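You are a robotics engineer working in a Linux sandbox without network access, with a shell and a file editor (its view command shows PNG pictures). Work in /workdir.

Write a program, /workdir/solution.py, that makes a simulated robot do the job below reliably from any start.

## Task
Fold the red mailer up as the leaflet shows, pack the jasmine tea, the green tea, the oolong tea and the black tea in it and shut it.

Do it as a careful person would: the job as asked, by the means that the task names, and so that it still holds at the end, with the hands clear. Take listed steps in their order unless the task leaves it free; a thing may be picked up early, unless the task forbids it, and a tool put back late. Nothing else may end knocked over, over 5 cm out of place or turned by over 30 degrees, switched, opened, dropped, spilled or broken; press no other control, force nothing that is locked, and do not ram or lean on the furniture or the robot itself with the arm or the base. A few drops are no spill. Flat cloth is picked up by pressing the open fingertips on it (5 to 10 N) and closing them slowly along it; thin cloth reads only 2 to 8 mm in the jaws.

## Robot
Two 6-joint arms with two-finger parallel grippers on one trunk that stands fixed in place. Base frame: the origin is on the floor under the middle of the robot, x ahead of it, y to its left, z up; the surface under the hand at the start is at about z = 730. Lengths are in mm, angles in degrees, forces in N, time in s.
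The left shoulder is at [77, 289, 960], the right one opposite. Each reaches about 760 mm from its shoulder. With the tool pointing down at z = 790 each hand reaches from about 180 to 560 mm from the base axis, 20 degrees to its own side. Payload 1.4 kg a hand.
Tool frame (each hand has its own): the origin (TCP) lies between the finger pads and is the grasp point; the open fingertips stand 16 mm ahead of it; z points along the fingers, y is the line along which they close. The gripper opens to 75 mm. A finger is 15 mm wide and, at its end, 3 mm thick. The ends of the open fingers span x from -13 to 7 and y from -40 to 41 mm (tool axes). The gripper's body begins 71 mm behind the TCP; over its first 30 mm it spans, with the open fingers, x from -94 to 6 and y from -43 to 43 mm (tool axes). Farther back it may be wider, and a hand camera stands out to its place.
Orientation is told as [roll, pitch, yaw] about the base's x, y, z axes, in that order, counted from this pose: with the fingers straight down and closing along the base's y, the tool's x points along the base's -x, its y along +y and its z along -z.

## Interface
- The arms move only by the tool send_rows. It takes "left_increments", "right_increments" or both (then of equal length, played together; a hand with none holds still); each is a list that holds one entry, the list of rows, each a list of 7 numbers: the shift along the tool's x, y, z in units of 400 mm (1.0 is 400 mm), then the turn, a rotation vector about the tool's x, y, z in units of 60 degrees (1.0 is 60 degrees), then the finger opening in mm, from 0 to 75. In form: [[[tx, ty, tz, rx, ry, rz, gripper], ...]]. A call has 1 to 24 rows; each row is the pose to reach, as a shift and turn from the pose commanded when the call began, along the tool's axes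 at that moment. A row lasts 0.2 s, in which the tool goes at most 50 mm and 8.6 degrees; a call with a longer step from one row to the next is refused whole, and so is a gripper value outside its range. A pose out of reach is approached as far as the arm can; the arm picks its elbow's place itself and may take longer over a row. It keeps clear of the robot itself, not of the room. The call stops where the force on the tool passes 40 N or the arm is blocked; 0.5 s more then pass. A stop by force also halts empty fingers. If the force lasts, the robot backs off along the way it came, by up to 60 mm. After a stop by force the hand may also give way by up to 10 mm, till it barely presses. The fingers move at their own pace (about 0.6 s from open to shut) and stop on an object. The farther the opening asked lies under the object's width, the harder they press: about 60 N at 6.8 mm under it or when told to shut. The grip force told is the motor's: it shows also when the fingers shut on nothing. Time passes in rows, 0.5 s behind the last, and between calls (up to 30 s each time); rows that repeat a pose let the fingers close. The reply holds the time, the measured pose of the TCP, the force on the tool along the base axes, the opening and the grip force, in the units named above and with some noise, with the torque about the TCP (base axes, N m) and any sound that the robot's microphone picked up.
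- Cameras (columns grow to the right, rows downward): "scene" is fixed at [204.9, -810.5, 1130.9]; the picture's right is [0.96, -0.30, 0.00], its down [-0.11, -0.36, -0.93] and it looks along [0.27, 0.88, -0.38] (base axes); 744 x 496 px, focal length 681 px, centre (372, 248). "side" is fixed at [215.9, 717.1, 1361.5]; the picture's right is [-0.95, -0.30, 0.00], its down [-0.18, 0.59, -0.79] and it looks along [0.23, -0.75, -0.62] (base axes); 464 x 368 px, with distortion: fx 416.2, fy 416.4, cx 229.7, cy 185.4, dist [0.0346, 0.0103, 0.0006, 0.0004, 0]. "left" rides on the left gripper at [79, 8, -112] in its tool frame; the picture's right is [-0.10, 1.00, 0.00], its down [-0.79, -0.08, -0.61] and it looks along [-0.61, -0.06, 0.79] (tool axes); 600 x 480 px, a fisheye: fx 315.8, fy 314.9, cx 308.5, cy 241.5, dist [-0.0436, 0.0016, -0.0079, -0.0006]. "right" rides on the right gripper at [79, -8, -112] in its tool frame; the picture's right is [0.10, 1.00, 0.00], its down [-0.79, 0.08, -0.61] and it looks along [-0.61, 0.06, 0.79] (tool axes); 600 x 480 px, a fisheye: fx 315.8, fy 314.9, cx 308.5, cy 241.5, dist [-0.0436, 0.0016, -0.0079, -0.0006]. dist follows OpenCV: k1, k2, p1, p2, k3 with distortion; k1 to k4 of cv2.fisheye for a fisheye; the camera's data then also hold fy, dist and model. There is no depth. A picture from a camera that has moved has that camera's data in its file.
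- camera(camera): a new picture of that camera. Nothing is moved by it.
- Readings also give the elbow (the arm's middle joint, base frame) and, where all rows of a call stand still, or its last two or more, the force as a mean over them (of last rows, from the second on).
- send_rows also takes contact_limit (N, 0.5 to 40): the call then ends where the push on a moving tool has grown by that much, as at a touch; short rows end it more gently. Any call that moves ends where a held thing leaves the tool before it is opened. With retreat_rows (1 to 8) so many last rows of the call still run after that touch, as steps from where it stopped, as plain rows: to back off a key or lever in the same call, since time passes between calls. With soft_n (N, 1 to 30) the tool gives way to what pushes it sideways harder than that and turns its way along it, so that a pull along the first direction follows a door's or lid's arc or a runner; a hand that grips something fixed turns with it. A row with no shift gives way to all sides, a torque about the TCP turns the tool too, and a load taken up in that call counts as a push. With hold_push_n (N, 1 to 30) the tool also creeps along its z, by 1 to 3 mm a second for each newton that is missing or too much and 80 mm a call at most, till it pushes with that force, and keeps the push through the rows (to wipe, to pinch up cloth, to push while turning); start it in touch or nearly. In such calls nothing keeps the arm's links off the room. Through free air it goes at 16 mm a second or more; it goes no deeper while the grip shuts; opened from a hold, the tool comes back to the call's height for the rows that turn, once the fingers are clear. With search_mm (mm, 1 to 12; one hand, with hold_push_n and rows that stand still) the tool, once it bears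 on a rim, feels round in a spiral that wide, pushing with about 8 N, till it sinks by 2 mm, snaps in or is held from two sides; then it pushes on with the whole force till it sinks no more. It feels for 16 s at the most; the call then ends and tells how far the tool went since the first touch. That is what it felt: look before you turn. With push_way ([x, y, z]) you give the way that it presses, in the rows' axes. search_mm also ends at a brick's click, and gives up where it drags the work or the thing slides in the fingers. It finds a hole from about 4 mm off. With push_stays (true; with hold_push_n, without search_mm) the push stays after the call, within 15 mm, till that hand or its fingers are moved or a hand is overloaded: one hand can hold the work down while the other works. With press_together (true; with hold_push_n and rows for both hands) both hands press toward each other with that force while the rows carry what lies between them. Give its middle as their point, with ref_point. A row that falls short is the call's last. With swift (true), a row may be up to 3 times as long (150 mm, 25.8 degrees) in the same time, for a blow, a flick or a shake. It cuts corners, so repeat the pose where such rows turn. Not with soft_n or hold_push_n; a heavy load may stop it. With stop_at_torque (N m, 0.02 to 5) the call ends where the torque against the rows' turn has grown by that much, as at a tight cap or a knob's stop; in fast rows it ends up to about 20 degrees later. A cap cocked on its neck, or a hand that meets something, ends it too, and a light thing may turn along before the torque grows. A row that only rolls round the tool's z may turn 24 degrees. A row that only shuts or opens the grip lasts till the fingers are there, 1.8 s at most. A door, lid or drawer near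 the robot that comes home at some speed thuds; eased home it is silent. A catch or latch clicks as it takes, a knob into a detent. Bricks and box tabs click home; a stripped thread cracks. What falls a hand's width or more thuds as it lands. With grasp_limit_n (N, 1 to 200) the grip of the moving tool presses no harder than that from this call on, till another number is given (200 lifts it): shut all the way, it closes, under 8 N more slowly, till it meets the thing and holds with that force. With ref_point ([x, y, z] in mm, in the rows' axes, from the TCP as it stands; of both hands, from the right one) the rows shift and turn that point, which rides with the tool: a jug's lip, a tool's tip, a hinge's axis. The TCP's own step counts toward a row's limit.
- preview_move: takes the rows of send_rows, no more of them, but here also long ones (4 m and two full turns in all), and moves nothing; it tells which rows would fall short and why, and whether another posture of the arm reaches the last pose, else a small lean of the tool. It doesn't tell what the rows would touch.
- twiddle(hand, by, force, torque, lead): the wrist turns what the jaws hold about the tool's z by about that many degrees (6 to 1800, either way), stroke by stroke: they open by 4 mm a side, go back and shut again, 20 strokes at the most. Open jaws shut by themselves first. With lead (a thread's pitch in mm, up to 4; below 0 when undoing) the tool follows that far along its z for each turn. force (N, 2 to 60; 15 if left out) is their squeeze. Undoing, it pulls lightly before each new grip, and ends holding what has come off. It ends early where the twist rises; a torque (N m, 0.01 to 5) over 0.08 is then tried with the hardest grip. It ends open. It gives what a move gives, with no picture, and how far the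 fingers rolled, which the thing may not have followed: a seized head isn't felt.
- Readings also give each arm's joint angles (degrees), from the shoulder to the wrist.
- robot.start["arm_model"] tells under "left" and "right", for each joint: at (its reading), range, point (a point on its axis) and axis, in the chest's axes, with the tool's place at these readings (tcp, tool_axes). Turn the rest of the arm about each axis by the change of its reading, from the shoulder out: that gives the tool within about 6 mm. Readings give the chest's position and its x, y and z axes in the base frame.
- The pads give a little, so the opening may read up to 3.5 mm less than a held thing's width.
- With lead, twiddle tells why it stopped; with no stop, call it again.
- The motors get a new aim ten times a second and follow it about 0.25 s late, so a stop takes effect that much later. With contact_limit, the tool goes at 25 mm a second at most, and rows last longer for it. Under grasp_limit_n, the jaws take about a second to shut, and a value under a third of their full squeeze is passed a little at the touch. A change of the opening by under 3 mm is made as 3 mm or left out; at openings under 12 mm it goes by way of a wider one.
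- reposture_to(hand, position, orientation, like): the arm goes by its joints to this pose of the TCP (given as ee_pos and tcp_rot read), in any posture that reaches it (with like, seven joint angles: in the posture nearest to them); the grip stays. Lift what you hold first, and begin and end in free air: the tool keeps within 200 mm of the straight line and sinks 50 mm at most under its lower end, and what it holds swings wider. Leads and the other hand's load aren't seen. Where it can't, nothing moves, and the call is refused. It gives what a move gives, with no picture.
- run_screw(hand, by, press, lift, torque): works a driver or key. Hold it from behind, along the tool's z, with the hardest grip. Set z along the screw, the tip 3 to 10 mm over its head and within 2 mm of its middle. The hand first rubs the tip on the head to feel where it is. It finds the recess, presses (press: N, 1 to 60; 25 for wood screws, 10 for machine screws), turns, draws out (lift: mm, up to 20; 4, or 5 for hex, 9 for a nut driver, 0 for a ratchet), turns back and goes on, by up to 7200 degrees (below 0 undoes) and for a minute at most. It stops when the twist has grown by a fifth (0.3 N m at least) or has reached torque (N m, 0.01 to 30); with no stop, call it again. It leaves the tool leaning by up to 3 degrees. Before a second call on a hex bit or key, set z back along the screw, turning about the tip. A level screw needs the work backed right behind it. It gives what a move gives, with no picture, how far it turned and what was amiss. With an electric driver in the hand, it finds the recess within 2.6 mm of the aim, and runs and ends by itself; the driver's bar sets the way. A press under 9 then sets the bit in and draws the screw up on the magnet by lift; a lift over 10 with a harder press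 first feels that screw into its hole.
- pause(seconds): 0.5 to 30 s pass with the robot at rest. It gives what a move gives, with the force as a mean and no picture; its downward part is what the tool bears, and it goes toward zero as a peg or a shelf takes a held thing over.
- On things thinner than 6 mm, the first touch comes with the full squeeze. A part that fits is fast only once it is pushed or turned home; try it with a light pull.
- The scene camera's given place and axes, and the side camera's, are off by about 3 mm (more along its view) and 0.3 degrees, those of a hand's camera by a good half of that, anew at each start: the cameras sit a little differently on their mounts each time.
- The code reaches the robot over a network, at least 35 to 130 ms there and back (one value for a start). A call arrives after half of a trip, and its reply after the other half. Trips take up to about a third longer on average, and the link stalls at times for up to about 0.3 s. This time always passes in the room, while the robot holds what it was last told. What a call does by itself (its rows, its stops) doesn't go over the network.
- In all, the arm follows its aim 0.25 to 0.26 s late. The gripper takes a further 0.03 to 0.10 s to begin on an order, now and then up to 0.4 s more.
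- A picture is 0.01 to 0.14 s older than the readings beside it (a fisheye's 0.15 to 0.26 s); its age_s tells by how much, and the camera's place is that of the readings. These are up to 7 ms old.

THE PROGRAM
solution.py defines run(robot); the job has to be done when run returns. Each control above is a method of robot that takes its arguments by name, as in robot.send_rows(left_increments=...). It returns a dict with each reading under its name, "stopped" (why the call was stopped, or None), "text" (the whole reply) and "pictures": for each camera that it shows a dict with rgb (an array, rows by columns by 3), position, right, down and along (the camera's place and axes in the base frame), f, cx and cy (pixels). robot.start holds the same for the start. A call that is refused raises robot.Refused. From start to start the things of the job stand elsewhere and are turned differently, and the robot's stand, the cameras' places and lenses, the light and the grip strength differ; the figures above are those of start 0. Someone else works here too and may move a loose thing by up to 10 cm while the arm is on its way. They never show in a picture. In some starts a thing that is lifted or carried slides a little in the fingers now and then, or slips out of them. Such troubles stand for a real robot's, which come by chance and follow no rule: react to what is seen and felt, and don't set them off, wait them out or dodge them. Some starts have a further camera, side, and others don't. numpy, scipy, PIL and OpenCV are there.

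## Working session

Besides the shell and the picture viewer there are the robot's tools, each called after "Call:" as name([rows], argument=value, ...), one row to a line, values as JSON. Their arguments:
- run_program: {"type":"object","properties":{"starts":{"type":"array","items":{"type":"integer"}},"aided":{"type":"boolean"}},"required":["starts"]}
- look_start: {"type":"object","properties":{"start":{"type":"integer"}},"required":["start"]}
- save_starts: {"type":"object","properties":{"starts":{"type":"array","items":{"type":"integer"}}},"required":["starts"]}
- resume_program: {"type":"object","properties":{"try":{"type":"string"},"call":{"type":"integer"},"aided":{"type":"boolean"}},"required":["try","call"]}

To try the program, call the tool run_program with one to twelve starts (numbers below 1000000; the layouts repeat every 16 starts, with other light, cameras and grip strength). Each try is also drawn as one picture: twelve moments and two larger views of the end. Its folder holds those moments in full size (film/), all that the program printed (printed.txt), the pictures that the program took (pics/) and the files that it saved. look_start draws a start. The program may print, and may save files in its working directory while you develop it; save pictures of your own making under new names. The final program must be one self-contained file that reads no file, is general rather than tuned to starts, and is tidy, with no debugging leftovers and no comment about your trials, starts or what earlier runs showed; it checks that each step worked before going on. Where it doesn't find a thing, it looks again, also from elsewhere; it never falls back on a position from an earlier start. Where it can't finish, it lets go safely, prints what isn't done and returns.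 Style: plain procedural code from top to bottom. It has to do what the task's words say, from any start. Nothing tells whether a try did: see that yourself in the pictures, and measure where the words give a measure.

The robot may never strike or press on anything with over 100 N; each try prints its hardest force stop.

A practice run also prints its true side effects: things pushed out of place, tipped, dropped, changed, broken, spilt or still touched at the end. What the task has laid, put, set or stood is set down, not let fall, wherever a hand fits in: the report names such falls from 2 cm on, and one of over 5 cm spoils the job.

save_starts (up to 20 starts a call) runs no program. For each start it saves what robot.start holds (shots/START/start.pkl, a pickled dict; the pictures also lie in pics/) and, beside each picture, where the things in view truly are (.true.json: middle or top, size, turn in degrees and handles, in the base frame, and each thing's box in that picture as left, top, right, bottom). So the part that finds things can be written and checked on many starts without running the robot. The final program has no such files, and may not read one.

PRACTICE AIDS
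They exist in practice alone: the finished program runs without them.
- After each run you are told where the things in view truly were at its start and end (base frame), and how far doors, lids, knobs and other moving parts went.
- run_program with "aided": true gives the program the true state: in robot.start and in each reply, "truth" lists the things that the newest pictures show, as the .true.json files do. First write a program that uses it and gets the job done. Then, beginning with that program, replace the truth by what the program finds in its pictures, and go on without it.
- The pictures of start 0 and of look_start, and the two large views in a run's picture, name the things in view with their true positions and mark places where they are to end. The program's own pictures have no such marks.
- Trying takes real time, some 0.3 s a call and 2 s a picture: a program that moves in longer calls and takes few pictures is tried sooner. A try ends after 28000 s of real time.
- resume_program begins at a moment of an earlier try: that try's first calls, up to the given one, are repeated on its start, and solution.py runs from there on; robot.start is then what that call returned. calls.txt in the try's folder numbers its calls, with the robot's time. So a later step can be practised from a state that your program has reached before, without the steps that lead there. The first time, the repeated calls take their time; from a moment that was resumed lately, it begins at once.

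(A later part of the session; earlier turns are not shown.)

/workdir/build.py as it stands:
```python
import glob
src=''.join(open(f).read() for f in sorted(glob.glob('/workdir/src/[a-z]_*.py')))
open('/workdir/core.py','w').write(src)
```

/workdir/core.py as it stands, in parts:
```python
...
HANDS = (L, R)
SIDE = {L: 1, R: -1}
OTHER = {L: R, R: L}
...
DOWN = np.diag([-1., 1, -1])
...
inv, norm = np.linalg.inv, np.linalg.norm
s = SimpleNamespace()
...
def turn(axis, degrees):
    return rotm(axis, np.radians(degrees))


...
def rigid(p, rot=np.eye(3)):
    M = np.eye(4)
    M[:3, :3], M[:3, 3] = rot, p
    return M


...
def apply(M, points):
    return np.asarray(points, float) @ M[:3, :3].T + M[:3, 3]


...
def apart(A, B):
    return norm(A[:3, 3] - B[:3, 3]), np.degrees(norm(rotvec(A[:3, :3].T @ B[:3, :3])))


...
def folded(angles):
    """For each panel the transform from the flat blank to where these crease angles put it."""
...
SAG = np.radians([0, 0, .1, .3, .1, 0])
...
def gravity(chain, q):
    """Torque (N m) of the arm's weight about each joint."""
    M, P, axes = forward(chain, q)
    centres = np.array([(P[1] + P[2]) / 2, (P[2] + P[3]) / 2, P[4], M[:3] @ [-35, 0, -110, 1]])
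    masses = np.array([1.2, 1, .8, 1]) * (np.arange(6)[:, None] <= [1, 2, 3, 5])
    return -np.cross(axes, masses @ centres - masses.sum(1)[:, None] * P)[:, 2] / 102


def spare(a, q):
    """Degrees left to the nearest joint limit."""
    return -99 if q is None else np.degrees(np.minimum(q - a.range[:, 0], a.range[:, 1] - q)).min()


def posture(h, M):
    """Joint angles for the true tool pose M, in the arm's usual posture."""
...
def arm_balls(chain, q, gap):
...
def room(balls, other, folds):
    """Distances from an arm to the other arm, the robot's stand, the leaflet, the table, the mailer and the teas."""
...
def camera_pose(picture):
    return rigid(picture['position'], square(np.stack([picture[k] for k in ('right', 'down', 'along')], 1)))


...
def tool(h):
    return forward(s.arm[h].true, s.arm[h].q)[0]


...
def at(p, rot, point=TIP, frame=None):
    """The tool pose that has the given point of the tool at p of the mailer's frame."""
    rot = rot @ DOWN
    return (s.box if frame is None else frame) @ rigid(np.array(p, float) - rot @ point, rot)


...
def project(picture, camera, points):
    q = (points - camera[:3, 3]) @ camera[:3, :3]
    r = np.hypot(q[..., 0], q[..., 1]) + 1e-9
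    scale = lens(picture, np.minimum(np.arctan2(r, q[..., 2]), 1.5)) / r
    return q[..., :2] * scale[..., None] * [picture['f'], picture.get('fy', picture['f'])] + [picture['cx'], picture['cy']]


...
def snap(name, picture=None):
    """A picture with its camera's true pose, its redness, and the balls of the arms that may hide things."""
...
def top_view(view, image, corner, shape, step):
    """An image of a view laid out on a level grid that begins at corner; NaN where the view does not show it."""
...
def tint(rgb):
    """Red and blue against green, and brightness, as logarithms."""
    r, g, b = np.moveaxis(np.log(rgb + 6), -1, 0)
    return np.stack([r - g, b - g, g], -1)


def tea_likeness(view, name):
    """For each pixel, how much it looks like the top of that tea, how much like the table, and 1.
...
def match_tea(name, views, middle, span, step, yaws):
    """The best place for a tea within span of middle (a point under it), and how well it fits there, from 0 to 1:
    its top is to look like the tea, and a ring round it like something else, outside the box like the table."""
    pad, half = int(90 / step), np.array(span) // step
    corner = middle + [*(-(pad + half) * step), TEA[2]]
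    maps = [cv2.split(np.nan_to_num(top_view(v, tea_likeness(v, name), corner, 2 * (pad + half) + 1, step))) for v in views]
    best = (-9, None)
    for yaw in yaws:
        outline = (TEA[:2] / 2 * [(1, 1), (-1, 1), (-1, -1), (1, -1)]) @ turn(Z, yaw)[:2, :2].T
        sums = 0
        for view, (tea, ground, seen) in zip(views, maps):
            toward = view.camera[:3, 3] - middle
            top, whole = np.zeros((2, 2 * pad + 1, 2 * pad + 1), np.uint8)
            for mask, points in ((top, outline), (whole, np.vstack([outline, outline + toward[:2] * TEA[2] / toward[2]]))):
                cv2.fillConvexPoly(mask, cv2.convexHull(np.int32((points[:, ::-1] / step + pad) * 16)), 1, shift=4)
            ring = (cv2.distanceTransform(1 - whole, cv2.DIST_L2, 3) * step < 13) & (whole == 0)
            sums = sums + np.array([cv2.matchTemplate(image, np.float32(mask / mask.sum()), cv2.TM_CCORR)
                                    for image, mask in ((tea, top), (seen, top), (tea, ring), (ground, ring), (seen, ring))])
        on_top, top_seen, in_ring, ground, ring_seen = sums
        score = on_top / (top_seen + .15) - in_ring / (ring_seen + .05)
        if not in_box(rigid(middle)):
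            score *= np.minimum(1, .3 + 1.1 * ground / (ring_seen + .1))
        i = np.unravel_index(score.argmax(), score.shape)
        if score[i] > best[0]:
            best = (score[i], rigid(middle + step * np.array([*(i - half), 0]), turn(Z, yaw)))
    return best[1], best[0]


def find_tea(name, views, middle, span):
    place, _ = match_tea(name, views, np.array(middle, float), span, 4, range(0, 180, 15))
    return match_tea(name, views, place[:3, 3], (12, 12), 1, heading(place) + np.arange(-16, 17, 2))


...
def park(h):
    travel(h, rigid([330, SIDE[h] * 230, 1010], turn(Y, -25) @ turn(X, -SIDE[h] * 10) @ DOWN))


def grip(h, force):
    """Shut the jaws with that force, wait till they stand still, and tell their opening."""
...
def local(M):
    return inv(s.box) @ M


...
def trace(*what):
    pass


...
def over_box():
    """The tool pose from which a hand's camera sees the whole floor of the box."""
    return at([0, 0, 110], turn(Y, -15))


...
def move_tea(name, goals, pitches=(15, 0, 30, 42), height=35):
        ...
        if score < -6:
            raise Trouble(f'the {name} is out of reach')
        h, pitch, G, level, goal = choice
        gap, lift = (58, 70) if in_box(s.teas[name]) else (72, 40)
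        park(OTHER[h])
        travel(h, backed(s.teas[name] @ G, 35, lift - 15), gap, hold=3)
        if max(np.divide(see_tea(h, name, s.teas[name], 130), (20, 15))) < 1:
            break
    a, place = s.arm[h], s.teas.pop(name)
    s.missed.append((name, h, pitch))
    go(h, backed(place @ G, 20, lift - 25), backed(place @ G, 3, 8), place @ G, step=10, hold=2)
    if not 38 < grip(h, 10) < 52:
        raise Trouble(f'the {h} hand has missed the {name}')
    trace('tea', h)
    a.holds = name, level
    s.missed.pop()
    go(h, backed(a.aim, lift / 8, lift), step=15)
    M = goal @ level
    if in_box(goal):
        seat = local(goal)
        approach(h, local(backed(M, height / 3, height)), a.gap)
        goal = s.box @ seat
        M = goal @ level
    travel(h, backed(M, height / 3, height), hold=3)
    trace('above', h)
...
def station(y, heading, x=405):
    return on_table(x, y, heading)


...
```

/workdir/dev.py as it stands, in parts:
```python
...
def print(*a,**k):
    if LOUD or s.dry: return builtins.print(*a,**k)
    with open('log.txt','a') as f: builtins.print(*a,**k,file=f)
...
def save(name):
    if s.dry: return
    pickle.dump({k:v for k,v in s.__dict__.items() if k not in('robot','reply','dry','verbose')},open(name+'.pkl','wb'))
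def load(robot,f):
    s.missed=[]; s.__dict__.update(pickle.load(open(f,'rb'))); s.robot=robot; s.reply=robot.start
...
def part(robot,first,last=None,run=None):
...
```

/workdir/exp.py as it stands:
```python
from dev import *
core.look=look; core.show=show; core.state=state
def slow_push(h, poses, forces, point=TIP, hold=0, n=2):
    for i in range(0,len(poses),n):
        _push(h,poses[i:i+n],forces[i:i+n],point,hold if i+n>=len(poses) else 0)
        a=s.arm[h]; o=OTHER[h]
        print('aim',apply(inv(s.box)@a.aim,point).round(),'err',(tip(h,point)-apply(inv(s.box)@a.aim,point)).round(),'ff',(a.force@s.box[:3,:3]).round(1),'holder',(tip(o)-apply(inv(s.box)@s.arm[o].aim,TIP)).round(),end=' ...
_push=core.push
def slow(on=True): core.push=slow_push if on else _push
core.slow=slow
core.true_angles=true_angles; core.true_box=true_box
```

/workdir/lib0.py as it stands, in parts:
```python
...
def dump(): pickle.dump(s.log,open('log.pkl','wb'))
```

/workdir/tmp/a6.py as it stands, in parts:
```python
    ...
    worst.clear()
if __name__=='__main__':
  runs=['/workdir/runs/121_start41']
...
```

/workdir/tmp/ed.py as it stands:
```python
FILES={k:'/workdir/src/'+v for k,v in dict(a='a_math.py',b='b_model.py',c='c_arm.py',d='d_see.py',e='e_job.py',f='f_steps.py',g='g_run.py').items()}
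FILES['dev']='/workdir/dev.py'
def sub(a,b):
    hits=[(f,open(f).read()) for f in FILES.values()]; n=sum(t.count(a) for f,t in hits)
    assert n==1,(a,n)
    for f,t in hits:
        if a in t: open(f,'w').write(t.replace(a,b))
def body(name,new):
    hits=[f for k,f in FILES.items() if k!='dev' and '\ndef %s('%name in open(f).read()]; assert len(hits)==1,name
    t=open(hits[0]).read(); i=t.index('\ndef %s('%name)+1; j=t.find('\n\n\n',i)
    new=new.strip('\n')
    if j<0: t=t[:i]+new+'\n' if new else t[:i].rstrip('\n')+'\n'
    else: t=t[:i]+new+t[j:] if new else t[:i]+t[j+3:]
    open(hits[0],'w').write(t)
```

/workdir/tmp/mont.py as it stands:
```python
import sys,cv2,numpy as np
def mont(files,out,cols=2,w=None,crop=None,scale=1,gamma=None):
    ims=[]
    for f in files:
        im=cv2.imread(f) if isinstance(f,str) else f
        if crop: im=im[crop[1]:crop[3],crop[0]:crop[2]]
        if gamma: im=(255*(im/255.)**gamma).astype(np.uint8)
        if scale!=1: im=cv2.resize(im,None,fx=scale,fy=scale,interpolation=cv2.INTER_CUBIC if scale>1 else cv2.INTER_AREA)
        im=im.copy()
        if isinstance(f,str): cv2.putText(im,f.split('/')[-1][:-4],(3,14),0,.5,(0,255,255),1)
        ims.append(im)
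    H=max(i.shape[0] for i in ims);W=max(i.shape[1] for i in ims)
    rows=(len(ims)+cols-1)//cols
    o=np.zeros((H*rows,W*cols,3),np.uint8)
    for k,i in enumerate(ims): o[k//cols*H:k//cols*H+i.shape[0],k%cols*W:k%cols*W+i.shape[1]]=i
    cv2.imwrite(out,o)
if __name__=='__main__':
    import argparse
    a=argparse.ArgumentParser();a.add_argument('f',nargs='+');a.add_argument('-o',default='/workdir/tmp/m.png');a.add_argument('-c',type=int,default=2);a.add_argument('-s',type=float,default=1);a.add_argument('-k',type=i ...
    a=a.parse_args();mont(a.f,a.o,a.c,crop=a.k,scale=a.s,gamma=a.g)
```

View /workdir/tmp/m.png

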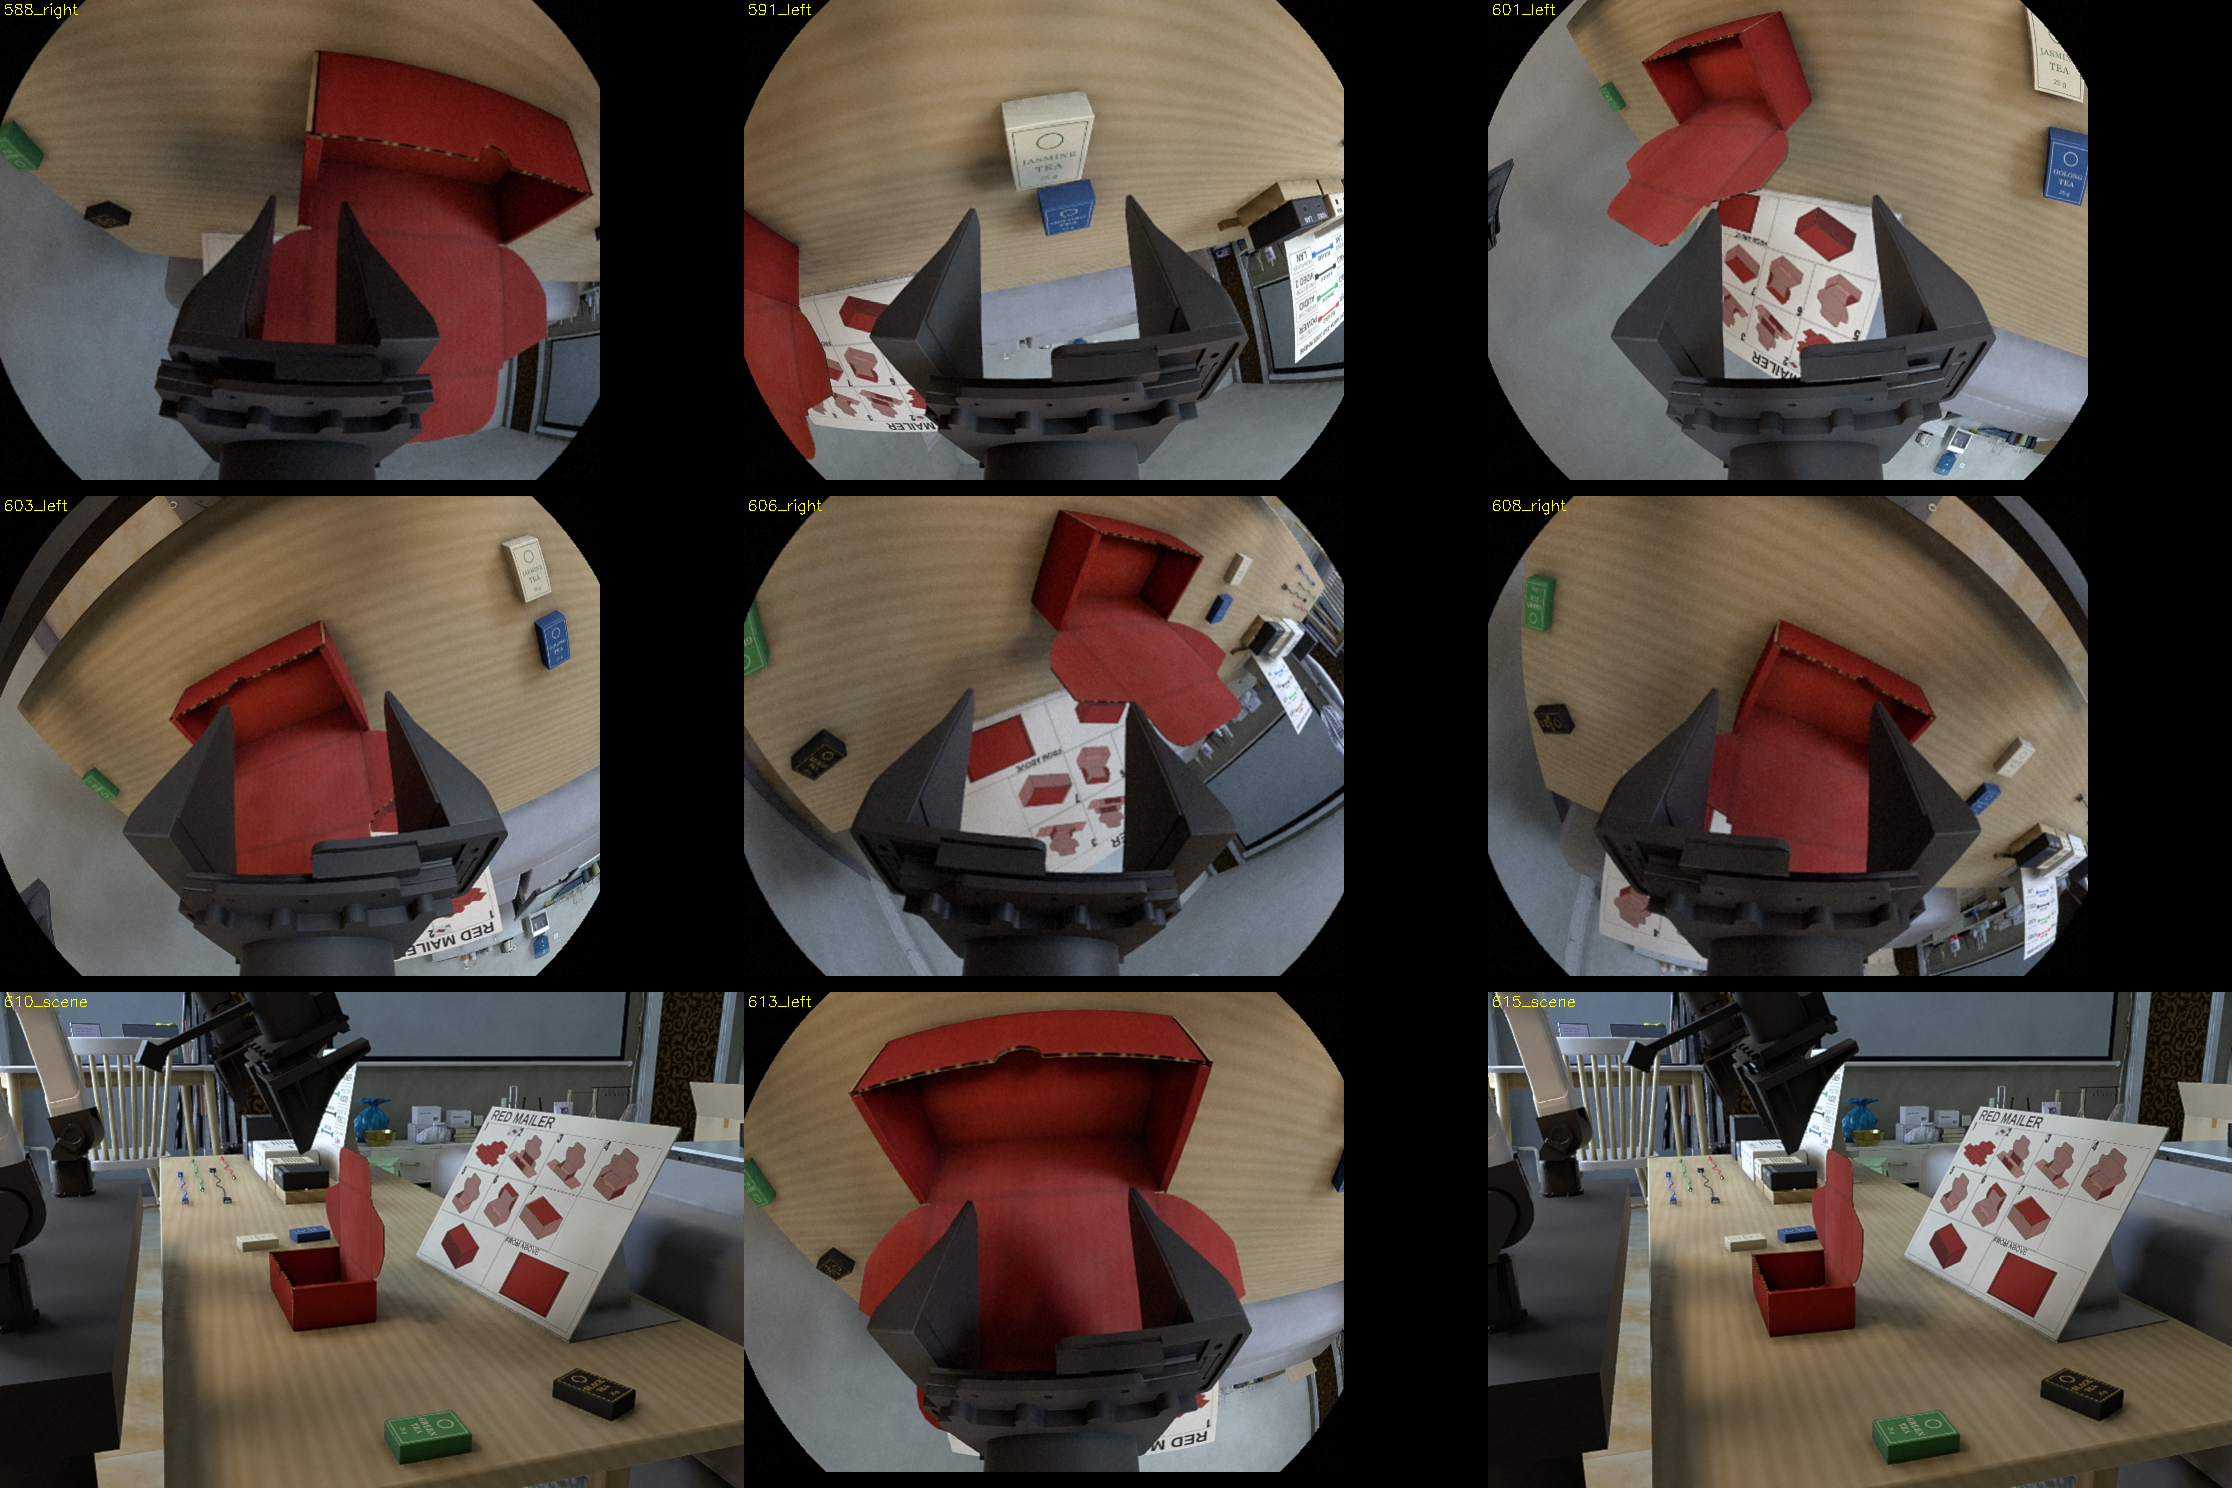

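```bash
cd /workdir/runs/121_start47/pics; python /workdir/tmp/mont.py 632_left.png 644_left.png 648_right.png -o /workdir/tmp/m.png -c 3; cd /workdir/tmp; cat > o1.py <<'E'
from audit import *
load(Rb,'/workdir/runs/121_start47/c534.pkl'); s.box=station(0,0); 
for p,pitch in (([0,0,110],15),([-5,0,160],15),([-10,0,160],12),([-10,0,170],10),([0,0,170],15)):
  for h in HANDS:
    M=at(p,turn(Y,-pitch)); q=posture(h,M); b=arm_balls(s.arm[h].true,q,75)
    print(p,pitch,h,round(spare(s.arm[h],q)),round(room(b,np.zeros((1,4)),folded({**s.angles,'lid':0,'tuck':0}))['mailer']),round(room(b,np.zeros((1,4)),folded({**s.angles,'lid':6,'tuck':0}))['mailer']),local(M@s.arm[h].mount)[:3,3])
E
python o1.py
```

```text
[0, 0, 110] 15 left 36 -16 -9 [-109.4    8.6  214.6]
[0, 0, 110] 15 right 40 -16 -9 [-108.4   -7.8  213.6]
[-5, 0, 160] 15 left 27 10 -3 [-114.4    8.6  264.6]
[-5, 0, 160] 15 right 30 10 -3 [-113.4   -7.8  263.6]
[-10, 0, 160] 12 left 23 7 -4 [-113.8    8.6  270.2]
[-10, 0, 160] 12 right 27 7 -4 [-112.8   -7.8  269.2]
[-10, 0, 170] 10 left 18 12 2 [-109.9    8.6  283.7]
[-10, 0, 170] 10 right 22 12 2 [-109.    -7.8  282.7]
[0, 0, 170] 15 left 24 11 3 [-109.4    8.6  274.6]
[0, 0, 170] 15 right 28 11 3 [-108.4   -7.8  273.6]
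```

View /workdir/tmp/m.png

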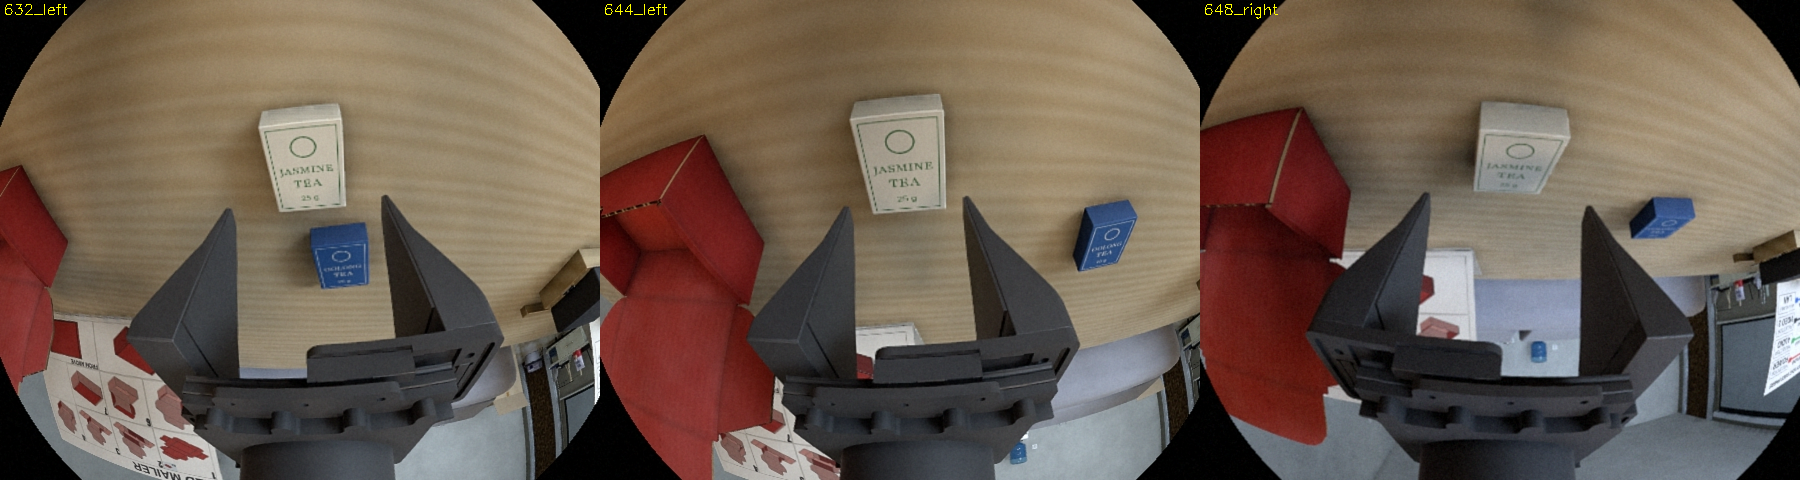

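```bash
cd /workdir/runs; for t in jasmine green oolong black; do echo $t $(grep -h "^close $t" 11[67]_start*/log.txt 121_start*/log.txt | sed 's/ T .*//' | awk '{printf "%s/%s ", $NF, $(NF-1)}'); done; grep -h '^plan .* tea' 11[67]_start*/log.txt 121_start*/log.txt | sed 's/ T .*//' | awk '{print $4, $6}' | sort -n | uniq -c | tr '\n' ';'
```

```text
jasmine 1/0.73 3/0.69 1/0.67 4/0.76 1/0.64 4/0.55 4/0.75 3/0.78 3/0.74 4/0.76 3/0.78 8/0.68 4/0.64 4/0.69 2/0.54 2/0.65 4/0.74 5/0.70 1/0.70 1/0.66 2/0.71 5/0.73 2/0.76 2/0.73 2/0.71 7/0.70 2/0.75 2/0.76 2/0.71 6/0.68 0/0.66 4/0.58 16/0.45 15/0.71 3/0.74 1/0.68 1/0.78 3/0.73 1/0.73 3/0.72 2/0.77 10/0.60 3/0.50 6/0.71 1/0.79 4/0.59 2/0.61 2/0.79 1/0.78 6/0.50 2/0.32 8/0.69 4/0.17 2/0.79 4/0.67 2/0.73 5/0.61 1/0.72 1/0.73 0/0.71 1/0.76 0/0.74 5/0.44 2/0.77 2/0.71 16/0.58 14/0.57 3/0.72 4/0.71 21/0.60 4/0.54 22/0.56 4/0.34 9/0.63 1/0.75 1/0.71 1/0.61 5/0.68 1/0.72 5/0.66 3/0.75 5/0.73 1/0.71 11/0.61 2/0.77 1/0.72 4/0.63 5/0.74 0/0.74 5/0.78 5/0.72 6/0.69 2/0.77 2/0.71 4/0.78 1/0.74 1/0.74 2/0.69 1/0.80 1/0.75 5/0.74 1/0.77 3/0.63 2/0.72 1/0.65 4/0.78 20/0.62 1/0.70 3/0.71 1/0.64 3/0.76 4/0.64 8/0.74 3/0.77 4/0.73 2/0.61 1/0.67
green 1/0.76 4/0.64 1/0.75 1/0.78 1/0.75 1/0.78 1/0.74 3/0.70 2/0.74 3/0.76 1/0.69 4/0.78 56/0.73 1/0.69 4/0.79 3/0.71 2/0.79 2/0.68 3/0.79 3/0.61 3/0.68 3/0.68 0/0.76 2/0.66 1/0.78 1/0.71 2/0.74 4/0.61 4/0.79 1/0.60 1/0.68 2/0.73 2/0.79 19/0.70 2/0.75 0/0.79 3/0.63 4/0.79 3/0.67 1/0.79 2/0.75 1/0.76 0/0.74 2/0.76 2/0.71 3/0.66 1/0.61 2/0.78 0/0.73 4/0.62 1/0.73 0/0.77 1/0.70 2/0.77 0/0.76 5/0.68 4/0.72 5/0.79 2/0.70 1/0.80 2/0.69 3/0.65 4/0.67 1/0.79 3/0.71 3/0.75 4/0.71 2/0.79 1/0.66 2/0.68 1/0.74 1/0.68 5/0.80 2/0.75 2/0.78 1/0.77 0/0.74 1/0.68 4/0.79 2/0.72 2/0.70 0/0.76 2/0.76 0/0.76 1/0.78 3/0.68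 4/0.78 1/0.76 5/0.73 1/0.69 0/0.79
oolong 3/0.79 3/0.79 3/0.76 5/0.76 2/0.79 6/0.79 1/0.79 1/0.79 4/0.74 2/0.77 4/0.79 1/0.80 4/0.78 1/0.79 0/0.78 5/0.79 2/0.77 1/0.76 2/0.76 4/0.80 3/0.78 2/0.76 1/0.71 7/0.75 2/0.74 5/0.76 1/0.77 6/0.78 1/0.78 3/0.80 1/0.79 2/0.78 1/0.78 1/0.77 1/0.79 4/0.80 3/0.76 4/0.77 4/0.78 7/0.79 5/0.77 5/0.77 2/0.79 5/0.78 1/0.79 2/0.79 4/0.79 5/0.77 4/0.71 4/0.77 2/0.76 1/0.77 3/0.80 0/0.79 2/0.79 6/0.78 3/0.78 2/0.79 4/0.77 3/0.78 3/0.74 3/0.78 1/0.78 3/0.78 2/0.77 1/0.79 1/0.78 1/0.78 2/0.74 3/0.75 3/0.78 2/0.77 1/0.78 1/0.78 4/0.73 17/0.75 6/0.74 6/0.76 1/0.75 5/0.78 3/0.79 5/0.77 4/0.72 5/0.74 1/0.79 3/0.80 1/0.76 2/0.79 3/0.73 1/0.76 5/0.78 4/0.80 1/0.75 1/0.71 3/0.75 4/0.76 10/0.75 4/0.75 7/0.79 2/0.79 2/0.79 3/0.73 1/0.77 2/0.79 6/0.79 1/0.76 2/0.78 1/0.76 1/0.78 2/0.74 4/0.76
black 4/0.72 1/0.64 4/0.72 2/0.60 11/0.68 2/0.60 4/0.68 1/0.63 2/0.71 3/0.61 8/0.69 3/0.72 1/0.73 2/0.61 3/0.71 3/0.65 5/0.61 4/0.62 9/0.66 4/0.56 7/0.57 4/0.63 3/0.67 4/0.59 11/0.80 9/0.71 4/0.80 0/0.79 1/0.78 6/0.70 2/0.79 5/0.68 1/0.78 4/0.71 3/0.79 8/0.69 8/0.68 3/0.71 4/0.79 4/0.73 8/0.79 4/0.79 1/0.76 2/0.72 7/0.76 4/0.75 8/0.80 8/0.72 5/0.75 2/0.75 3/0.54 1/0.79 6/0.72 3/0.79 1/0.75 5/0.79 5/0.67 3/0.78 4/0.71 5/0.72 2/0.70
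      4 -22 36);      2 -21 36);      1 -17 36);      1 -12 36);      1 -11 36);      1 -8 36);      2 -4 36);      1 -3 36);      1 0 36);      1 1 36);      1 3 36);      1 4 30);      1 4 36);      1 5 30);      2 6 36);      2 7 36);      2 9 36);      2 10 36);      2 10 42);      1 11 36);      2 12 30);      2 12 36);      7 13 0);     14 13 15);      2 13 30);      6 13 36);     57 14 15);    183 14 36);
```

```bash
cd /workdir/tmp; cat > j1.py <<'E'
"collect close views of teas with a known place"
import sys,glob,re,json,pickle; sys.path.insert(0,'/workdir')
from dev import *
from PIL import Image
s.dry=True
class Rb: start={}
def view_of(f):
    h=f.split('_')[-1][:-4]; p=json.load(open(f[:-4]+'.json')); p['rgb']=np.array(Image.open(f).convert('RGB'))
    a=s.arm[h]; M=camera_pose(p)@inv(a.told_mount); t=a.true; a.true=a.read; q=posture(h,M); a.true=t
    if q is None: return None
    a.q=q+SAG*gravity(a.read,q); a.gap=72
    o=OTHER[h]; s.arm[o].q=posture(o,rigid([330,SIDE[o]*230,1010],turn(Y,-25)@DOWN))
    return snap(h,p)
if __name__=='__main__':
  out=[]
  for d in sorted(glob.glob('/workdir/runs/11[67]_start*')+glob.glob('/workdir/runs/121_start*')):
    t=open(d+'/log.txt').read()
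    for m in re.finditer(r'## pack (\w+ tea) call (\d+)',t):
        name=m[1]; load(Rb,f'{d}/c{m[2]}.pkl')
        if name not in s.teas: continue
        place=s.teas[name]; n=0
        for f in sorted(glob.glob(d+'/pics/*_left.json')+glob.glob(d+'/pics/*_right.json')):
            k=int(f.split('/')[-1].split('_')[0])
            if not int(m[2])<k<int(m[2])+75: continue
            p=json.load(open(f)); C=camera_pose(p); q=apply(inv(C),place[:3,3])
            if norm(q)<215 and q[2]>.8*norm(q): out.append((d,m[2],name,f[:-5]+'.png')); break
  pickle.dump(out,open('j1.pkl','wb')); print(len(out))
E
python j1.py; cat > j2.py <<'E'
from j1 import *
import time
cases=pickle.load(open('j1.pkl','rb'))
def run(only=None,show=True):
    res={}
    for d,c,name,f in cases:
        if only and name not in only: continue
        load(Rb,f'{d}/c{c}.pkl'); v=view_of(f); near=s.teas[name]
        if v is None: continue
        place,q=core.find_tea(name,[v],near[:3,3],(60,60))
        res.setdefault(name,[]).append((round(apart(place,near)[0]),round(q,2),f.split('runs/')[1].replace('/pics/',':')))
    for n,r in res.items():
        print(n,len(r),'mean q %.2f'%np.mean([x[1] for x in r]),'median d',np.median([x[0] for x in r]),[x for x in r if x[0]>6 or x[1]<.55])
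if __name__=='__main__': run()
E
time python j2.py
```

```text
100
jasmine tea 26 mean q 0.66 median d 2.5 [(1, np.float32(0.54), '116_start19:555_left.png'), (18, np.float32(0.46), '116_start25:569_left.png'), (6, np.float32(0.5), '117_start29:551_left.png'), (16, np.float32(0.58), '117_start34:558_left.png'), (21, np.float32(0.6), '117_start36:553_left.png'), (7, np.float32(0.72), '121_start43:664_left.png')]
green tea 25 mean q 0.70 median d 3.0 [(56, np.float32(0.73), '116_start18:604_right.png'), (22, np.float32(0.7), '116_start26:630_right.png'), (9, np.float32(0.67), '117_start38:565_right.png')]
oolong tea 24 mean q 0.76 median d 4.0 [(7, np.float32(0.77), '117_start28:697_left.png')]
black tea 25 mean q 0.75 median d 5.0 [(11, np.float32(0.64), '116_start18:644_right.png'), (10, np.float32(0.79), '117_start28:716_right.png'), (10, np.float32(0.68), '117_start34:616_right.png'), (7, np.float32(0.79), '117_start36:629_right.png'), (8, np.float32(0.76), '117_start39:657_right.png'), (9, np.float32(0.8), '121_start40:672_right.png'), (2, np.float32(0.53), '121_start43:721_right.png'), (7, np.float32(0.72), '121_start51:624_right.png')]
real	0m29.724s
user	0m37.052s
sys	0m2.521s
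```

```bash
cd /workdir/tmp; cat > j3.py <<'E'
from j1 import *
cases=pickle.load(open('j1.pkl','rb')); ims=[]
for d,c,name,f in cases:
    if name=='jasmine tea' and any(k in f for k in ('start25','start34','start36','start29','start19','start41')):
        load(Rb,f'{d}/c{c}.pkl'); v=view_of(f); near=s.teas[name]; place,q=core.find_tea(name,[v],near[:3,3],(60,60))
        lk=core.tea_likeness(v,name); a=v.picture['rgb'].copy(); b=np.uint8(lk*[255,255,0])
        for im in (a,b):
            for M,col in ((near,(0,0,255)),(place,(255,0,255))):
                px=project(v.picture,v.camera,apply(M,[(23,35,20),(-23,35,20),(-23,-35,20),(23,-35,20)])); cv2.polylines(im,[np.int32(px)],True,col,1)
        px=np.int32(project(v.picture,v.camera,apply(near,[(12,0,20)])))[0]
        wood=top_view(v,tint(v.rgb),(250,-320,s.table),(55,100),8).reshape(-1,3); wood=wood[(wood[:,0]-wood[:,1]>.2)&(wood[:,0]>0)&(wood[:,0]<.45)&(wood[:,2]>3.9)]
        np.set_printoptions(precision=2); print(f[-25:],np.median(tint(v.rgb)[px[1]-8:px[1]+8,px[0]-8:px[0]+8].reshape(-1,3),0)-np.median(wood,0))
        ims.append(np.vstack([a[40:260,170:450],b[40:260,170:450]]))
Image.fromarray(np.hstack(ims)).save('m.png')
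E
python j3.py
```

```text
start19/pics/555_left.png [-0.12  0.15  0.15]
start25/pics/569_left.png [-0.11  0.14  0.14]
start29/pics/551_left.png [-0.14  0.17  0.09]
start34/pics/558_left.png [-0.13  0.16  0.09]
start36/pics/553_left.png [-0.12  0.14  0.18]
start41/pics/566_left.png [-0.12  0.15  0.1 ]
```

View /workdir/tmp/m.png

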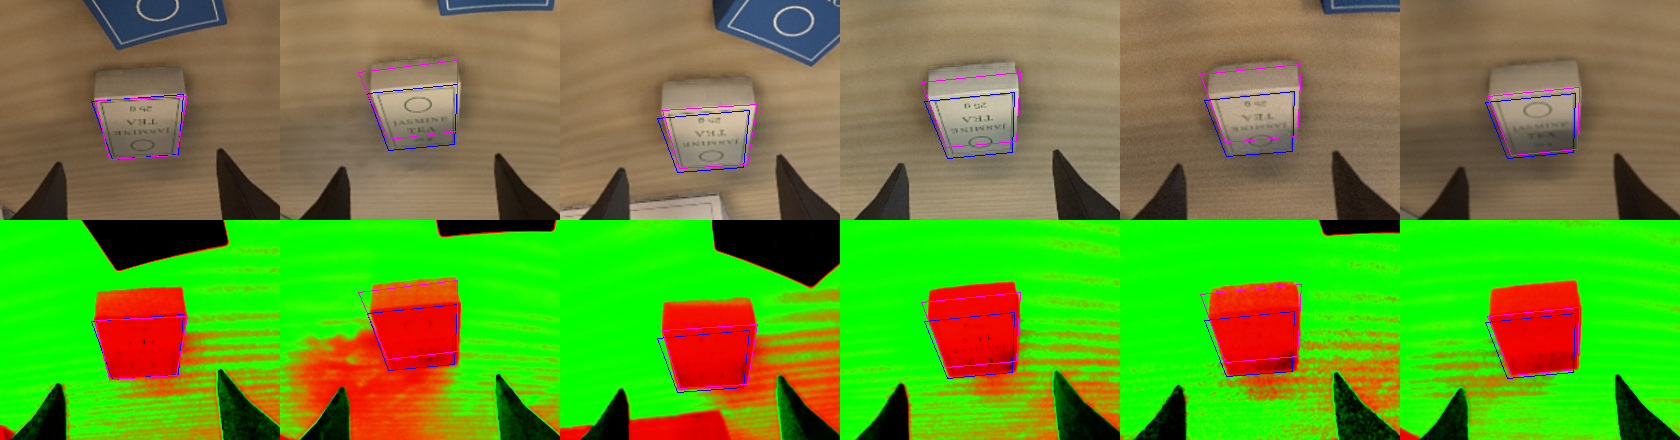

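```bash
cd /workdir/tmp; cat > e2.py <<'E'
from ed import *
sub("""            sums = sums + np.array([cv2.matchTemplate(image, np.float32(mask / mask.sum()), cv2.TM_CCORR)
                                    for image, mask in ((tea, top), (seen, top), (tea, ring), (ground, ring), (seen, ring))])
        on_top, top_seen, in_ring, ground, ring_seen = sums
        score = on_top / (top_seen + .15) - in_ring / (ring_seen + .05)
""","""            top, sides, ring = top / top.sum(), (whole > top) / max(top.sum(), (whole > top).sum()), ring / ring.sum()
            sums = sums + np.array([cv2.matchTemplate(image, np.float32(mask), cv2.TM_CCORR) for image, mask in (
                (tea, top), (seen, top), (ground * (1 - tea), sides), (tea, ring), (ground, ring), (seen, ring))])
        on_top, top_seen, bare, in_ring, ground, ring_seen = sums
        score = (on_top - .6 * bare) / (top_seen + .15) - in_ring / (ring_seen + .05)
""")
sub("""its top is to look like the tea, and a ring round it like something else, outside the box like the table.""","""its top is to look like the tea, its sides unlike the table, and a ring round it unlike the tea, outside the box like the table.""")
sub("return at([0, 0, 110], turn(Y, -15))","return at([-12, 0, 170], turn(Y, -15))")
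sub("""    a, place = s.arm[h], s.teas.pop(name)
    s.missed.append((name, h, pitch))
""","""    a, place = s.arm[h], s.teas[name]
    s.missed.append((name, h, pitch))
""")
sub("""    a.holds = name, level
    s.missed.pop()
""","""    a.holds, s.missed = (name, level), []
    del s.teas[name]
""")
sub("""    if not 38 < grip(h, 10) < 52:""","""    trace('round', h)
    if not 38 < grip(h, 10) < 52:""")
sub("""    for h in HANDS:
        park(h)


def look_round""","""    for h in sorted(HANDS, key=lambda h: -SIDE[h] * tool(h)[1, 3]):
        park(h)


def look_round""")
E
python e2.py; cd ..; python build.py; cd tmp; python j2.py; ls *.py | tr '\n' ' '; grep -n "find_tea" *.py | cut -c1-150 | head
```

```text
jasmine tea 26 mean q 0.59 median d 2.5 [(7, np.float32(0.49), '116_start19:555_left.png'), (7, np.float32(0.39), '116_start25:569_left.png'), (8, np.float32(0.46), '117_start29:551_left.png'), (4, np.float32(0.52), '117_start34:558_left.png'), (2, np.float32(0.5), '117_start36:553_left.png'), (2, np.float32(0.54), '117_start38:547_left.png')]
green tea 25 mean q 0.66 median d 2.0 [(56, np.float32(0.69), '116_start18:604_right.png'), (22, np.float32(0.59), '116_start26:630_right.png'), (10, np.float32(0.63), '117_start38:565_right.png')]
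oolong tea 24 mean q 0.70 median d 3.0 []
black tea 25 mean q 0.69 median d 5.0 [(18, np.float32(0.58), '116_start18:644_right.png'), (7, np.float32(0.67), '116_start23:647_right.png'), (11, np.float32(0.73), '117_start28:716_right.png'), (7, np.float32(0.73), '117_start30:717_right.png'), (13, np.float32(0.62), '117_start34:616_right.png'), (7, np.float32(0.7), '117_start36:629_right.png'), (9, np.float32(0.72), '117_start39:657_right.png'), (11, np.float32(0.75), '121_start40:672_right.png'), (1, np.float32(0.51), '121_start43:721_right.png'), (8, np.float32(0.71), '121_start46:695_right.png')]
a.py a1.py a2.py a3.py a4.py a5.py a6.py a7.py au1.py au2.py audit.py b.py blk.py c.py cal.py colstat.py crank.py d.py dryall.py dryc.py e.py e1.py e121.py e122.py e2.py e3.py e4.py e5.py e_job_old.py ed.py f1.py f2.py f3.py f4.py f5.py f6.py f7.py f8.py feas.py fing.py flat.py fr.py g1.py g2.py g3.py g4.py geo2.py h1.py j1.py j2.py j3.py lay.py mont.py o1.py o2.py opt.py ov.py re7.py redmask.py reg.py scant.py sol.py svload.py svv.py t1.py t10.py t11.py t2.py t3.py t4.py t5.py t6.py t7.py t8.py t9.py t9b.py teaset.py teastat.py teat.py top.py top2.py top3.py tune.py v1.py v2.py w1.py w2.py dryall.py:36:core.find_tea=lambda name,*a:(s.teas.get(name,s.true_teas[name]),1)
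dryall.py:44:STEPS=['find_and_calibrate()','find_teas(TEA_TINT)','make_room()','curl_side(s.first)','curl_side(OTHER[s.first])','raise_back()','raise_
j2.py:10:        place,q=core.find_tea(name,[v],near[:3,3],(60,60))
j3.py:5:        load(Rb,f'{d}/c{c}.pkl'); v=view_of(f); near=s.teas[name]; place,q=core.find_tea(name,[v],near[:3,3],(60,60))
sol.py:924:def find_tea(name, views, middle, span):
sol.py:1283:def find_teas():
sol.py:1291:            place, quality = find_tea(name, views, (455, 0, s.table), (235 if sure > .5 else 280, 520))
sol.py:1342:    place, quality = find_tea(name, [snap(h)], near[:3, 3], (span, span))
sol.py:1412:    find_teas()
sol.py:1815:    place, quality = max((find_tea(name, views, apply(s.box, [0, 0, z]), (70, 90)) for z in (2, 22)), key=lambda found: found[1])
```

```bash
cd /workdir/tmp; python - <<'E'
from ed import *
sub("score = (on_top - .6 * bare) / (top_seen + .15)","score = (on_top - .7 * np.maximum(bare - .14 * top_seen, 0)) / (top_seen + .15)")
E
cd ..; python build.py; cd tmp; python j2.py; cat > ../solution.py <<'E'
import sys; sys.path.insert(0,'/workdir')
from exp import *
def run(robot): s.keep=0; part(robot,'packjasmine tea','packoolong tea')
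E
```

```text
jasmine tea 26 mean q 0.65 median d 2.5 [(1, np.float32(0.54), '116_start19:555_left.png'), (1, np.float32(0.44), '116_start25:569_left.png'), (6, np.float32(0.5), '117_start29:551_left.png')]
green tea 25 mean q 0.70 median d 3.0 [(56, np.float32(0.73), '116_start18:604_right.png'), (22, np.float32(0.66), '116_start26:630_right.png'), (9, np.float32(0.67), '117_start38:565_right.png')]
oolong tea 24 mean q 0.76 median d 4.0 []
black tea 25 mean q 0.75 median d 5.0 [(13, np.float32(0.63), '116_start18:644_right.png'), (10, np.float32(0.79), '117_start28:716_right.png'), (11, np.float32(0.68), '117_start34:616_right.png'), (7, np.float32(0.77), '117_start36:629_right.png'), (8, np.float32(0.76), '117_start39:657_right.png'), (9, np.float32(0.8), '121_start40:672_right.png'), (2, np.float32(0.53), '121_start43:721_right.png'), (7, np.float32(0.72), '121_start51:624_right.png')]
```

Call:
resume_program(try="121_start47", call=534, aided=true)

```text
start 47: the program ran to its end; ended at 1055 s after 156 calls; force stops 1, the hardest at 40 N; side effects: none; picture: runs/125_start47/film.png
truly, at the start (base frame, mm): red mailer middle [349.0, -144.0, 731.0], turned -117.0 degrees; jasmine tea middle [367.0, 148.0, 740.0], turned 84.0 degrees; red mailer inside top [353.0, -146.0, 732.0], turned -117.0 degrees; green tea middle [434.0, -366.0, 740.0], turned -111.0 degrees; oolong tea middle [268.0, 123.0, 740.0], turned -10.0 degrees; black tea middle [623.0, -372.0, 740.0], turned 25.0 degrees; red mailer right inner wall middle [266.0, -310.0, 731.0], turned to 0.0 degrees (shut 90.0, open 0.0); red mailer right wall top middle [280.0, -282.0, 731.0], turned to 0.0 degrees (shut 90.0, open 0.0); red mailer left front ear middle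 [325.0, -5.0, 731.0], turned to -0.0 degrees (shut 90.0, open 0.0); red mailer right outer wall middle [295.0, -253.0, 731.0], turned to -0.0 degrees (shut 90.0, open 0.0); red mailer right back ear middle [373.0, -284.0, 731.0], turned to 0.0 degrees (shut 90.0, open 0.0); red mailer front wall middle [273.0, -106.0, 731.0], turned to 0.0 degrees (shut 90.0, open 0.0); red mailer right front ear middle [223.0, -209.0, 731.0], turned to -0.0 degrees (shut 90.0, open 0.0); red mailer left outer wall middle [403.0, -36.0, 731.0], turned to -0.0 degrees (shut 90.0, open 0.0); red mailer right lid wing middle [455.0, -314.0, 731.0], turned to 0.0 degrees (shut 90.0, open 0.0); red mailer left wall top middle [418.0, -7.0, 731.0], turned to 0.0 degrees (shut 90.0, open 0.0)
truly, at the end (base frame, mm): red mailer middle [412.0, -2.0, 731.0], turned -89.0 degrees; jasmine tea middle [416.0, 27.0, 742.0], turned 91.0 degrees; red mailer inside top [416.0, -2.0, 732.0], turned -89.0 degrees; green tea middle [412.0, -37.0, 742.0], turned -88.0 degrees; oolong tea middle [413.0, 28.0, 762.0], turned 91.0 degrees; black tea middle [623.0, -372.0, 740.0], turned 25.0 degrees; red mailer tuck flap middle [466.0, -1.0, 925.0], turned to 0.1 degrees (shut 90.0, open 0.0); red mailer lid middle [467.0, -1.0, 845.0], turned to 0.2 degrees (shut 90.0, open 0.0); red mailer left lid wing middle [461.0, 102.0, 846.0], turned to 12.1 degrees (shut 90.0, open 0.0); red mailer right lid wing middle [469.0, -105.0, 846.0], turned to 0.3 degrees (shut 90.0, open 0.0); red mailer left wall top middle [411.0, 87.0, 790.0], turned to 88.3 degrees (shut 90.0, open 0.0); red mailer right wall top middle [414.0, -92.0, 790.0], turned to 87.6 degrees (shut 90.0, open 0.0); red mailer front wall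 middle [356.0, -3.0, 760.0], turned to 90.4 degrees (shut 90.0, open 0.0); red mailer back wall middle [468.0, -1.0, 761.0], turned to 90.6 degrees (shut 90.0, open 0.0); red mailer left inner wall middle [411.0, 84.0, 761.0], turned to 91.0 degrees (shut 90.0, open 0.0); red mailer right inner wall middle [414.0, -88.0, 761.0], turned to 91.7 degrees (shut 90.0, open 0.0)
truly, parts that move: red mailer right inner wall turns from 90 (shut) to 0 (open) degrees: 0 at the start, 0 to 136.3 on the way, 91.7 at the end; red mailer right wall top turns from 90 (shut) to 0 (open) degrees: 0 at the start, -2.1 to 90.7 on the way, 87.6 at the end; red mailer left front ear turns from 90 (shut) to 0 (open) degrees: -0 at the start, -52.3 to 171.9 on the way, 89.5 at the end; red mailer right outer wall turns from 90 (shut) to 0 (open) degrees: -0 at the start, -5.1 to 90.5 on the way, 89.5 at the end; red mailer right back ear turns from 90 (shut) to 0 (open) degrees: 0 at the start, -8 to 171.4 on the way, 89.5 at the end; red mailer front wall turns from 90 (shut) to 0 (open) degrees: 0 at the start, 0 to 160.2 on the way, 90.4 at the end; red mailer right front ear turns from 90 (shut) to 0 (open) degrees: -0 at the start, -52.3 to 169.3 on the way, 89.5 at the end; red mailer left outer wall turns from 90 (shut) to 0 (open) degrees: -0 at the start, -2.1 to 90.4 on the way, 89.5 at the end
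from /workdir/runs/121_start47/c534.pkl
561 TROUBLE the move ended early: stopped in row 8 (left hand): the held thing left the tool; the commanded pose is now the measured one [('pack', 1851), 
615 TROUBLE the jasmine tea is not where it was [('pack', 1851), ('move_tea', 1383), ('see_tea', 1340)]
The mailer is folded, packed and shut.
```

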